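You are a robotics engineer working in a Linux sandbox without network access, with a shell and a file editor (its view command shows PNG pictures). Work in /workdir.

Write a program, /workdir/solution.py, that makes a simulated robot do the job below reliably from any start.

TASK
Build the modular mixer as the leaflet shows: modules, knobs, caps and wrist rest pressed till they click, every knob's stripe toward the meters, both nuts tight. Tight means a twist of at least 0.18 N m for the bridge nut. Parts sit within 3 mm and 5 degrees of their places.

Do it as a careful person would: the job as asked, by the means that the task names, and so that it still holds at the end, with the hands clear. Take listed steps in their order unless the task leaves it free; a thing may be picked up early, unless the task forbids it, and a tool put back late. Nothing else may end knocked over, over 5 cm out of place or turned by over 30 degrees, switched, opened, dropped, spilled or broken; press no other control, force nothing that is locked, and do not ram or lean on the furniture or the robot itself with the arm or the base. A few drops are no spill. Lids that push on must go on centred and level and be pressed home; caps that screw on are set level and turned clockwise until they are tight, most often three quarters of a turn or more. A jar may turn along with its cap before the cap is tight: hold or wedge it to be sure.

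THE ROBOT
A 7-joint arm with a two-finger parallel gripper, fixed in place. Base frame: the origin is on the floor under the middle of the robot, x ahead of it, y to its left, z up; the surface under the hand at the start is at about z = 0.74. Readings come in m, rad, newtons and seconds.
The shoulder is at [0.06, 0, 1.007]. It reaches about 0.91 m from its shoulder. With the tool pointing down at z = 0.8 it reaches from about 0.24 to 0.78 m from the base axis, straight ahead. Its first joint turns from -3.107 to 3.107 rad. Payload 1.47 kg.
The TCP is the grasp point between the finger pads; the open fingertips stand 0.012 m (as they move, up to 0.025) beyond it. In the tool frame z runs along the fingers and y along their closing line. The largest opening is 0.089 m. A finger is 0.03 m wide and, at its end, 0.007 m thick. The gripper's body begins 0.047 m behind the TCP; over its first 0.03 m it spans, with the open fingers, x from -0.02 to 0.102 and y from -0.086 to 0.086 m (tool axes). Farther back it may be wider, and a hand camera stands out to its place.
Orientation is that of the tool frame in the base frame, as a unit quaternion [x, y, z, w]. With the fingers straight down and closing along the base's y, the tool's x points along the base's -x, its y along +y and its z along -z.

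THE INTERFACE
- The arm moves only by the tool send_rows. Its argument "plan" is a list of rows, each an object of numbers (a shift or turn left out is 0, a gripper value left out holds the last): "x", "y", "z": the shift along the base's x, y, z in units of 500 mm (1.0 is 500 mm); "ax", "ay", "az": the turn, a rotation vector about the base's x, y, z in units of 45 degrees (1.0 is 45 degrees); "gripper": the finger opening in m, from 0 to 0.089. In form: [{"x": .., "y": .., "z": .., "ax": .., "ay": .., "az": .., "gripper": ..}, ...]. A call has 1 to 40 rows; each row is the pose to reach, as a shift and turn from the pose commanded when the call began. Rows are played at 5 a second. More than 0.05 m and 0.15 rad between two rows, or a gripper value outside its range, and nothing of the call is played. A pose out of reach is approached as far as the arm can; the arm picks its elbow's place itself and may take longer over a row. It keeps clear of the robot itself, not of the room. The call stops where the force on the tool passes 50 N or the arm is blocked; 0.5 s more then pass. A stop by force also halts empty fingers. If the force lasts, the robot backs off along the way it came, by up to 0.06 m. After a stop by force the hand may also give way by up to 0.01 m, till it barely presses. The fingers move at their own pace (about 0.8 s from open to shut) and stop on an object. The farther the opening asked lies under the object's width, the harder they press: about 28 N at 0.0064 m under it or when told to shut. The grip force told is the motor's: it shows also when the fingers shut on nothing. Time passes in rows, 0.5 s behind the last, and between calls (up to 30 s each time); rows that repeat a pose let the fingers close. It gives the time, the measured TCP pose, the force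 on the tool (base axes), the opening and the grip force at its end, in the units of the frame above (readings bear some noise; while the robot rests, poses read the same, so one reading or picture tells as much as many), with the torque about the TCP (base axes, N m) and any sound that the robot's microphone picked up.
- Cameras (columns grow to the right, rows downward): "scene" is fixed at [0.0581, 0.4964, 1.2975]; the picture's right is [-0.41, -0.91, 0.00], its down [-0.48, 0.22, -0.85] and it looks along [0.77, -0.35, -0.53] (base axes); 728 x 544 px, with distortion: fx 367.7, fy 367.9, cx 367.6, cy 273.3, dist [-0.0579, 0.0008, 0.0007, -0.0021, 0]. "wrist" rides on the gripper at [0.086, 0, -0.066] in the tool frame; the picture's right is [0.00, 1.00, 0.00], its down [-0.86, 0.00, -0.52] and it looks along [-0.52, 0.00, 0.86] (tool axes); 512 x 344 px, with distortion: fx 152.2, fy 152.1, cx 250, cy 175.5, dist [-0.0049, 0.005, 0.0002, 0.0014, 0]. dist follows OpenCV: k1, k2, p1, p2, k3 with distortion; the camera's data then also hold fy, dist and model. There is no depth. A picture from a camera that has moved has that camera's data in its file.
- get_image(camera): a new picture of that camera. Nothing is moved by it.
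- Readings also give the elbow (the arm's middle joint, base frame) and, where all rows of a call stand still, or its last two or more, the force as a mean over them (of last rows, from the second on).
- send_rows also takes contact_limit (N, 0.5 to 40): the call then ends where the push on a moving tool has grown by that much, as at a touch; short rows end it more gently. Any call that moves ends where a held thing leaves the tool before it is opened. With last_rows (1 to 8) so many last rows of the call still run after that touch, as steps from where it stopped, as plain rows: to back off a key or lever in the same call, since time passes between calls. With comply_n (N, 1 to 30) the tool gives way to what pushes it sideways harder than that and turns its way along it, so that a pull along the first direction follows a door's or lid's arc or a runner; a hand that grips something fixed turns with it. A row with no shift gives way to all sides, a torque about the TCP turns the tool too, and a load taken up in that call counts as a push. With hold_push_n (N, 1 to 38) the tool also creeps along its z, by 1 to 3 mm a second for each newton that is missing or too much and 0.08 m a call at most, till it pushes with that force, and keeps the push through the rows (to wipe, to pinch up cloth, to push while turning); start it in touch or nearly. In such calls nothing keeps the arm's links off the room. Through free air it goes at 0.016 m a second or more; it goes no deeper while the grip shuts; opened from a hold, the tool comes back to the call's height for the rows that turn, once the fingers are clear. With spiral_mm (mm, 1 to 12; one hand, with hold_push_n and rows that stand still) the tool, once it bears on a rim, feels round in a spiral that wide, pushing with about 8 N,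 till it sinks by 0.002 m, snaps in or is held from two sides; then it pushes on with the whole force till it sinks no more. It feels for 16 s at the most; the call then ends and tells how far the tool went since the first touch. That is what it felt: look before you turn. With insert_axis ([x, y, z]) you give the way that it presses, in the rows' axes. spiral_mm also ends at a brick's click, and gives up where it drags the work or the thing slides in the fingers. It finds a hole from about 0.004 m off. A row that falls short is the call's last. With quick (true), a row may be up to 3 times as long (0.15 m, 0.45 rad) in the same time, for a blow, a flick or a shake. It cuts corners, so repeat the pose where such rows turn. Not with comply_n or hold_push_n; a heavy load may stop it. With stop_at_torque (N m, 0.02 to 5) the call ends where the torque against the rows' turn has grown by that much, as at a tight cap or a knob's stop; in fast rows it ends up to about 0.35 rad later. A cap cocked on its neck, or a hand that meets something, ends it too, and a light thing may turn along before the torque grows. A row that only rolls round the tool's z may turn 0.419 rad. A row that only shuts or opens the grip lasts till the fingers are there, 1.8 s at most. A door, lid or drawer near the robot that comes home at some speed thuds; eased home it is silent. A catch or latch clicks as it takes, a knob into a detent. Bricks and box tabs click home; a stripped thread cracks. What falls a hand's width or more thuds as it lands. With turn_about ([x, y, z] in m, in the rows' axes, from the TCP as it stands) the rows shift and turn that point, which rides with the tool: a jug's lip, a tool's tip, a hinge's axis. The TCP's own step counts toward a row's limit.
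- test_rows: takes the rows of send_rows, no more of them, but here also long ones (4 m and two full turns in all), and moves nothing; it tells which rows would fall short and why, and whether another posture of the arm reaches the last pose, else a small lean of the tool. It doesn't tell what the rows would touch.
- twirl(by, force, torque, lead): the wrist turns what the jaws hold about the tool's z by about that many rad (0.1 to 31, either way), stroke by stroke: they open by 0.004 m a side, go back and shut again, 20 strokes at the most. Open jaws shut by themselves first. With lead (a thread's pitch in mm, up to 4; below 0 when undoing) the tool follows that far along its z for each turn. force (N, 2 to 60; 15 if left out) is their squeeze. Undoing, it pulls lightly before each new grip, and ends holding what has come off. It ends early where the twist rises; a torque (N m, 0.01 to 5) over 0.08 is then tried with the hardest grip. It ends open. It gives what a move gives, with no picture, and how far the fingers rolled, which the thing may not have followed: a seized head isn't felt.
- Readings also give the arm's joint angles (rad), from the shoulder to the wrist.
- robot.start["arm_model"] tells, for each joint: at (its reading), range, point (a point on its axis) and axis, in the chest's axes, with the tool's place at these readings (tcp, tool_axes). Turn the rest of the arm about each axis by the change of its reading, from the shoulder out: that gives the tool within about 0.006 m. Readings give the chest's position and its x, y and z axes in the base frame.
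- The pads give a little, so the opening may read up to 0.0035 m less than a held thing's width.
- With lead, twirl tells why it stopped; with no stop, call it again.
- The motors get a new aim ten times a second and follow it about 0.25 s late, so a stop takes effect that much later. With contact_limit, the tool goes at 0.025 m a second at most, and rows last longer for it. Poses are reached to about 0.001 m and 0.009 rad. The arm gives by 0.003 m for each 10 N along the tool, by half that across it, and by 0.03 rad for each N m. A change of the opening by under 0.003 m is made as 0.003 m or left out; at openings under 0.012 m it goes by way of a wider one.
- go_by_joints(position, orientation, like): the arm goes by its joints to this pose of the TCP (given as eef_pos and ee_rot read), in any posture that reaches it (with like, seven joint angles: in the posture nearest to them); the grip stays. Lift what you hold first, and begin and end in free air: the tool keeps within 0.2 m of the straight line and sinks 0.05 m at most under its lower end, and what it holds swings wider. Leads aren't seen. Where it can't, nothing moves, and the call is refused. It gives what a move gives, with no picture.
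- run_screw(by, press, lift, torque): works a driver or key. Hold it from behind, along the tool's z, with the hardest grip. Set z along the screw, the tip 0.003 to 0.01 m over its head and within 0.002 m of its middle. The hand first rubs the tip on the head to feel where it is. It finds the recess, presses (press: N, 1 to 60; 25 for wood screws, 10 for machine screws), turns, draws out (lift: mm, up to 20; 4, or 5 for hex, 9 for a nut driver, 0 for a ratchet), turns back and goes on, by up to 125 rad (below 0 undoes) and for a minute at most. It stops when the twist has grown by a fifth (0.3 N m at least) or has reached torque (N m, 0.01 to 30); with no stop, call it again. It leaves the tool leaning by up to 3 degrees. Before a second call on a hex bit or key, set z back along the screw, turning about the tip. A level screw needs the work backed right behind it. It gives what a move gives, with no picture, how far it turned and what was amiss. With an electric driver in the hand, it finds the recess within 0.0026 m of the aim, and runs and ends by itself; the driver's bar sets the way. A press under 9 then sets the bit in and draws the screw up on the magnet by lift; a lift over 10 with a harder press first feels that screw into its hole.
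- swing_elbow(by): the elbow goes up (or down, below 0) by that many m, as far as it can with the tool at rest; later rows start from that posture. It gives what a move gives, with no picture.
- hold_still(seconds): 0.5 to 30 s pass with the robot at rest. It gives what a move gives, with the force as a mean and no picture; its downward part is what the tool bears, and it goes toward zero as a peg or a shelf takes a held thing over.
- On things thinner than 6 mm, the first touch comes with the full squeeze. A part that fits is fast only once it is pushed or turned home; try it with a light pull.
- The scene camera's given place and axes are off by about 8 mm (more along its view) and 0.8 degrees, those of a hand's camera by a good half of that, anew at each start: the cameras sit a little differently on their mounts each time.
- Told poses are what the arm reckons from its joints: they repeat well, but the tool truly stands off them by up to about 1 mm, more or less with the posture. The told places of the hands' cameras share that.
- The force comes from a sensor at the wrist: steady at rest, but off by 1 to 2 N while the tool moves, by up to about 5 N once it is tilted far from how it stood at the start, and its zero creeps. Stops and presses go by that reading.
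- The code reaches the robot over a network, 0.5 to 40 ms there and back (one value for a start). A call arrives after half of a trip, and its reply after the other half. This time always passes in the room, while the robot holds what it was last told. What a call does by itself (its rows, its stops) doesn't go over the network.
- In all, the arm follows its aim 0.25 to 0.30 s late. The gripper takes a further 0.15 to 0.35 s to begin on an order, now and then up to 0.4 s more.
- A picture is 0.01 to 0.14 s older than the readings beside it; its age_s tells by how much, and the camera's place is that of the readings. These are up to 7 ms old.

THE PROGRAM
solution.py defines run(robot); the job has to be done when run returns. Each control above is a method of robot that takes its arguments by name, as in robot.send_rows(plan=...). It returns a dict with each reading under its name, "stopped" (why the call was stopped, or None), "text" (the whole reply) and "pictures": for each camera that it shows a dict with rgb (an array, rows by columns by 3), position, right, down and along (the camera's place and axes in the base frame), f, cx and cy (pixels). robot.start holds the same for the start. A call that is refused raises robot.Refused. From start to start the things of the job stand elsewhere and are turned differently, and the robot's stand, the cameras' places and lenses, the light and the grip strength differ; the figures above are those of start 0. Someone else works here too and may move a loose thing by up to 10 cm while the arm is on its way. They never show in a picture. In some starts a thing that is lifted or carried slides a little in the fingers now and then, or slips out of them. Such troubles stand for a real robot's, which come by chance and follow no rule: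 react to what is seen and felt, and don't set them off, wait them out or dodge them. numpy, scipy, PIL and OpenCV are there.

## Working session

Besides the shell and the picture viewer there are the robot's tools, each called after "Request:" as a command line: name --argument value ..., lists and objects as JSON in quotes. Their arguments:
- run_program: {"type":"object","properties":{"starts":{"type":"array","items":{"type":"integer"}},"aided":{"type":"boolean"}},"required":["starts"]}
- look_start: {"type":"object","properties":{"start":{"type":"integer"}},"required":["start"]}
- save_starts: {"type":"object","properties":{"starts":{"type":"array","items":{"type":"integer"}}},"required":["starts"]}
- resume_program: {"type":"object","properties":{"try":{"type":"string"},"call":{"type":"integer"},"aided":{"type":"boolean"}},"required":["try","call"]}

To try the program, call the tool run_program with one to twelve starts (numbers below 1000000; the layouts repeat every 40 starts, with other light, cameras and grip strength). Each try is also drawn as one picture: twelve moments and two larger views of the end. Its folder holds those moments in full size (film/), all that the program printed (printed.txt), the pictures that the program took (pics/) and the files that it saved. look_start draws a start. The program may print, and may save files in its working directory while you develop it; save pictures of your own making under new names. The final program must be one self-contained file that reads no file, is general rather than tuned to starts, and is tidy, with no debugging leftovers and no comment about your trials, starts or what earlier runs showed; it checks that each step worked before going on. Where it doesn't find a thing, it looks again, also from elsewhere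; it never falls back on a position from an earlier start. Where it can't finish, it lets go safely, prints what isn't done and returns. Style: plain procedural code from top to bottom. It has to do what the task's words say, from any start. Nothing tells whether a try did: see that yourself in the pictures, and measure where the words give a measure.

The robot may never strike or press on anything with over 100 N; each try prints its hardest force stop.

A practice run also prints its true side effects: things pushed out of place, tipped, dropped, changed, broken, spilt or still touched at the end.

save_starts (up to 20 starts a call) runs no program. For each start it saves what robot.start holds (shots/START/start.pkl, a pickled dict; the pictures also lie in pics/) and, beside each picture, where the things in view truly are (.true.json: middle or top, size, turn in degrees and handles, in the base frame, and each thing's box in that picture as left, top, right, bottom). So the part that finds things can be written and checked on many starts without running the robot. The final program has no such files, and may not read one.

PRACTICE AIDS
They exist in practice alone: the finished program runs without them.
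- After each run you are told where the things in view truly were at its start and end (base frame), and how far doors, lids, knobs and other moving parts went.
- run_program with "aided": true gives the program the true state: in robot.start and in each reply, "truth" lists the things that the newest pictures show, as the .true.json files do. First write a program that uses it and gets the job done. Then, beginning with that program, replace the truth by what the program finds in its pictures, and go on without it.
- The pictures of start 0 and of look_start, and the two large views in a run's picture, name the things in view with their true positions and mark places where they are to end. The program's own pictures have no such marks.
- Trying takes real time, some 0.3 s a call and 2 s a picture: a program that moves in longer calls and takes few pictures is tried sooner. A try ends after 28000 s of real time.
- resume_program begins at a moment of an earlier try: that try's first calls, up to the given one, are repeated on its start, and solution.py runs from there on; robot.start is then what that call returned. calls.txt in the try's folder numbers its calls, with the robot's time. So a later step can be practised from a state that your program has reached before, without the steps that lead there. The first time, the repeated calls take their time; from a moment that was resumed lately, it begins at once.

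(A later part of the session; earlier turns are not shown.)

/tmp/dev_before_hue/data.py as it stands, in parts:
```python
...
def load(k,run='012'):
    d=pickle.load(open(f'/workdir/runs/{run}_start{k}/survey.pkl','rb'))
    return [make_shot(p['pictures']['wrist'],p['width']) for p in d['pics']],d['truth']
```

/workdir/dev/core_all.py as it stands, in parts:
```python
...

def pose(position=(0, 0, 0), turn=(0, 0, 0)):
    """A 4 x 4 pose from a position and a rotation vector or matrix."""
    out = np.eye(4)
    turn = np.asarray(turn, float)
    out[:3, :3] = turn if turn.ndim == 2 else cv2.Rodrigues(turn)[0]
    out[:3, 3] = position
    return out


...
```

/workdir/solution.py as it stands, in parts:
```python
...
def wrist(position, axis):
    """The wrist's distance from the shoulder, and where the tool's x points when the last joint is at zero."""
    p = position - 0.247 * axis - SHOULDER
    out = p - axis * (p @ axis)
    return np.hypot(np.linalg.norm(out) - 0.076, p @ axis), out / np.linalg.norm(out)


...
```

```bash
cd /workdir; cmp solution.py final_046.py && echo same; ls runs/047_start338; ls runs/047_start338/film; ls runs/047_start338/pics | tail -3; tail -12 runs/047_start338/calls.txt | cut -c1-260; for d in runs/047_*; do echo $d left:$(grep -ci 'left the' $d/calls.txt) thud:$(grep -ci 'thud' $d/calls.txt) twirl:$(grep -c twirl $d/calls.txt); done
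python3 - <<'E'
import cv2,glob,numpy as np
runs=['046_start%d'%s for s in range(334,338)]+['047_start%d'%s for s in range(338,344)]
ims=[]
for r in runs:
    fs=sorted(glob.glob('/workdir/runs/%s/pics/*wrist.png'%r))
    im=cv2.imread('/workdir/runs/%s/film.png'%r)[600:1000,660:1260]
    im=cv2.resize(im,None,fx=0.8,fy=0.8,interpolation=cv2.INTER_AREA); cv2.putText(im,r,(5,310),0,0.6,(0,255,0),2); ims.append(im); print(r,len(fs))
ims+=[ims[0]*0]*2
cv2.imwrite('/workdir/v/t.png',np.vstack([np.hstack(ims[i:i+3]) for i in range(0,12,3)]))
E
```

```text
same
calls.txt
film
film.png
pics
printed.txt
solution.py
00_0s.png
01_46s.png
02_130s.png
03_167s.png
04_237s.png
05_333s.png
06_464s.png
07_647s.png
08_893s.png
09_1070s.png
10_1258s.png
11_1472s.png
578_wrist.png
584_wrist.json
584_wrist.png
538 1297.6 s send_rows
539 1299.4 s send_rows
540 1362.8 s twirl
541 1425.2 s twirl
542 1458.8 s twirl
543 1459.8 s send_rows
544 1460.8 s send_rows
545 1462.8 s send_rows
546 1464.8 s send_rows
547 1466.5 s send_rows
548 1467.5 s send_rows
549 1471.5 s send_rows
runs/047_start338 left:0 thud:0 twirl:6
runs/047_start339 left:0 thud:0 twirl:6
runs/047_start340 left:0 thud:0 twirl:6
runs/047_start341 left:0 thud:0 twirl:6
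runs/047_start342 left:0 thud:0 twirl:6
runs/047_start343 left:0 thud:0 twirl:6
046_start334 99
046_start335 96
046_start336 102
046_start337 96
047_start338 112
047_start339 107
047_start340 100
047_start341 95
047_start342 109
047_start343 91
```

View /workdir/v/t.png

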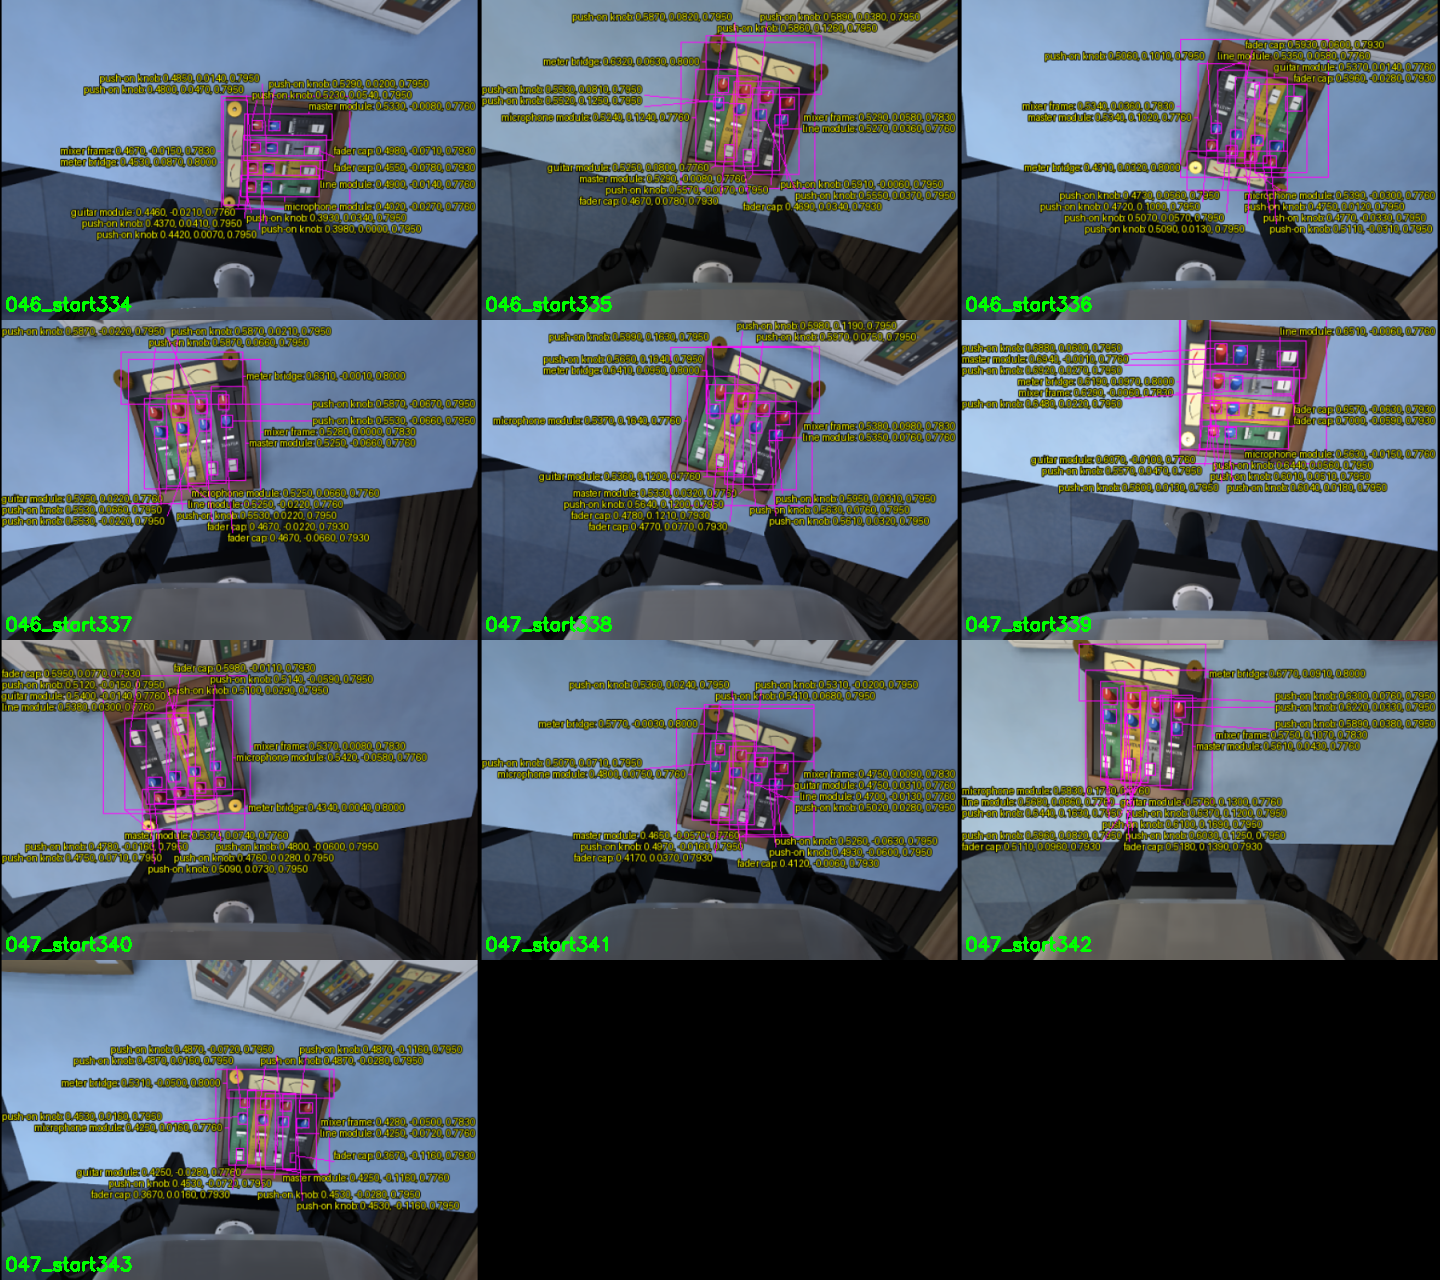

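```bash
cd /workdir; export OMP_NUM_THREADS=1; timeout 120 python3 - <<'E'
import cv2,glob,json,numpy as np
ims=[]
for s in range(338,344):
    r='047_start%d'%s
    im=cv2.imread(sorted(glob.glob('/workdir/runs/%s/film/*.png'%r))[-1]); h,w=im.shape[:2]
    im=cv2.resize(im[int(.2*h):int(.75*h),int(.2*w):int(.8*w)],(480,330),interpolation=cv2.INTER_CUBIC); cv2.putText(im,r,(5,320),0,0.6,(0,255,0),2); ims.append(im)
for s in range(338,344):
    r='047_start%d'%s
    im=cv2.resize(cv2.imread(sorted(glob.glob('/workdir/runs/%s/pics/*wrist.png'%r))[-1]),(480,330)); cv2.putText(im,r,(5,320),0,0.6,(0,255,0),2); ims.append(im)
cv2.imwrite('/workdir/v/t.png',np.vstack([np.hstack(ims[i:i+3]) for i in range(0,12,3)]))
for s in range(338,344):
    fs=sorted(glob.glob('/workdir/runs/047_start%d/pics/*wrist.json'%s))
    print(s,' '.join('%s:%d'%(f.split('/')[-1][:3],100*(json.load(open(f))['position'][2]-0.74)) for f in fs[14:]))
E
```

```text
338 038:22 041:22 043:22 049:19 051:16 059:18 073:19 075:16 082:18 095:17 098:15 109:18 112:14 124:19 126:16 133:18 143:18 146:14 159:19 161:16 168:18 181:14 184:12 190:16 201:14 203:13 211:16 223:14 225:12 232:16 241:14 243:12 250:16 261:14 263:12 269:16 281:14 283:13 290:16 300:14 302:12 309:16 319:14 322:12 328:16 338:16 341:16 343:16 345:16 347:16 349:16 352:16 354:16 356:14 358:12 366:16 374:14 376:12 383:16 392:14 395:12 401:16 409:14 411:12 418:16 430:18 432:13 439:20 455:15 457:16 459:15 462:12 468:15 480:14 482:13 493:22 495:22 497:22 499:14 501:12 503:12 505:12 507:14 509:13 516:19 536:14 538:12 540:12 543:12 545:9 555:14 557:14 559:13 561:13 563:8 576:14 578:13 584:19
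339 037:22 043:19 045:16 053:18 067:18 070:17 072:22 075:22 077:22 080:18 082:18 084:14 097:19 100:16 108:18 122:18 136:18 138:14 151:19 154:16 160:18 172:18 174:14 185:19 188:16 194:18 203:14 205:12 212:16 222:14 225:13 231:16 242:14 244:13 250:16 258:14 260:13 267:16 277:14 279:12 287:16 298:14 300:12 306:16 317:14 319:9 331:14 333:12 339:16 350:14 352:16 362:14 364:12 372:16 379:16 381:16 384:16 386:16 388:16 390:16 392:16 394:16 396:14 399:12 401:12 403:12 405:13 411:16 423:14 425:12 431:16 442:14 444:13 451:16 458:14 460:14 473:14 475:12 482:16 489:18 491:13 497:20 510:15 512:15 514:15 516:12 522:15 538:14 540:13 546:19 567:14 569:12 575:19
340 038:22 041:22 043:22 049:19 051:16 059:18 072:19 074:16 083:18 095:19 098:16 105:18 121:18 123:17 134:19 136:16 143:18 155:14 158:14 164:16 176:14 179:13 185:16 198:14 201:12 207:16 219:14 221:13 228:16 238:14 241:13 247:16 258:14 260:13 267:16 277:14 279:13 286:16 296:14 299:12 305:16 316:16 318:16 320:16 322:16 324:16 327:16 329:16 331:16 333:14 335:13 342:16 352:14 354:12 356:12 359:12 361:22 363:22 365:22 367:14 369:14 371:12 378:16 388:14 390:12 396:16 410:14 412:12 414:12 416:12 418:12 425:16 436:18 438:13 444:19 459:15 461:15 463:15 465:12 472:15 486:14 488:13 495:19 516:14 518:12 525:19
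341 037:22 040:19 042:16 050:18 063:19 066:16 073:18 087:19 089:16 097:18 108:18 110:14 125:19 127:16 134:18 146:14 149:12 155:16 166:14 169:13 175:16 190:14 192:13 199:16 209:14 212:12 218:16 229:14 231:12 238:16 248:14 251:13 257:16 268:14 270:12 276:16 288:14 290:12 297:16 307:16 310:16 312:16 314:16 316:16 318:16 321:16 323:16 325:14 327:12 333:16 344:14 346:12 352:16 363:14 365:12 367:12 369:12 371:12 378:16 385:14 387:8 398:14 400:12 402:12 404:12 406:12 413:16 421:18 423:13 429:19 444:15 446:15 448:15 450:12 457:15 471:14 473:13 479:19 500:14 502:13 509:19
342 037:22 043:19 045:16 053:18 067:19 070:16 077:18 091:18 093:14 100:18 103:14 114:18 117:21 119:23 121:21 124:18 126:18 128:18 139:19 142:16 148:18 161:18 164:14 175:22 177:22 179:22 182:18 184:18 186:14 197:19 199:16 206:18 217:14 220:12 226:16 234:14 236:13 242:16 254:14 256:12 263:16 274:14 276:12 284:16 294:14 297:12 303:16 315:14 317:12 323:16 334:14 336:13 342:16 353:14 355:12 362:16 372:16 374:16 376:16 379:16 381:16 383:16 385:16 387:16 389:14 391:12 398:16 408:14 410:13 416:16 427:14 429:12 435:16 446:14 448:12 450:12 452:12 454:12 460:16 471:18 473:7 483:18 485:13 491:19 508:15 510:15 512:15 514:12 520:15 539:14 541:13 547:19 567:14 569:13 576:19
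343 037:22 040:22 042:22 045:19 048:16 055:18 069:19 072:16 079:18 092:18 095:17 107:19 110:16 117:18 130:18 133:14 144:19 146:16 154:18 169:14 171:12 178:16 189:14 191:12 197:16 208:14 210:13 217:16 228:14 230:12 236:16 248:14 250:12 258:16 269:14 272:13 278:16 291:14 293:13 299:16 311:14 313:13 320:16 331:16 333:16 336:16 338:16 340:16 342:16 344:16 347:16 349:14 351:13 357:16 368:14 370:13 376:16 386:14 388:12 395:16 405:14 407:12 414:16 424:17 426:13 432:19 447:16 449:15 451:15 453:13 460:16 474:14 476:13 483:19 505:14 507:12 514:19
```

View /workdir/v/t.png

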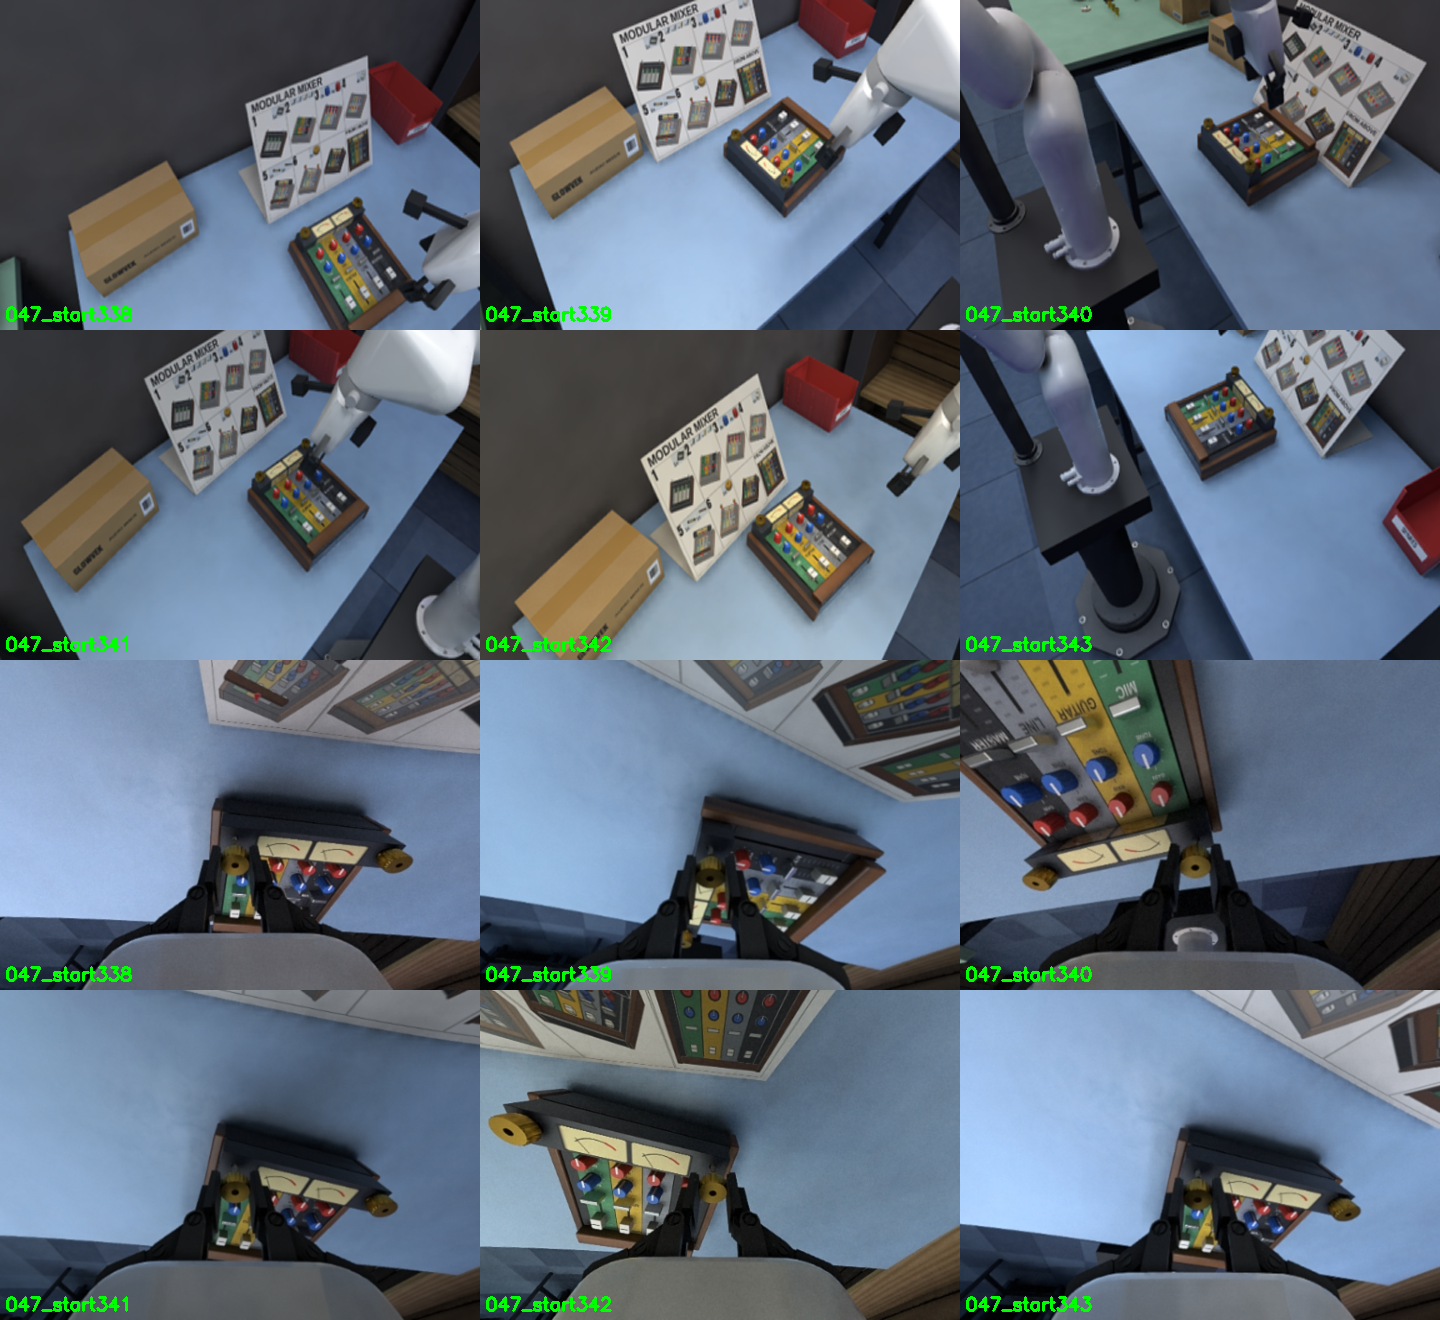

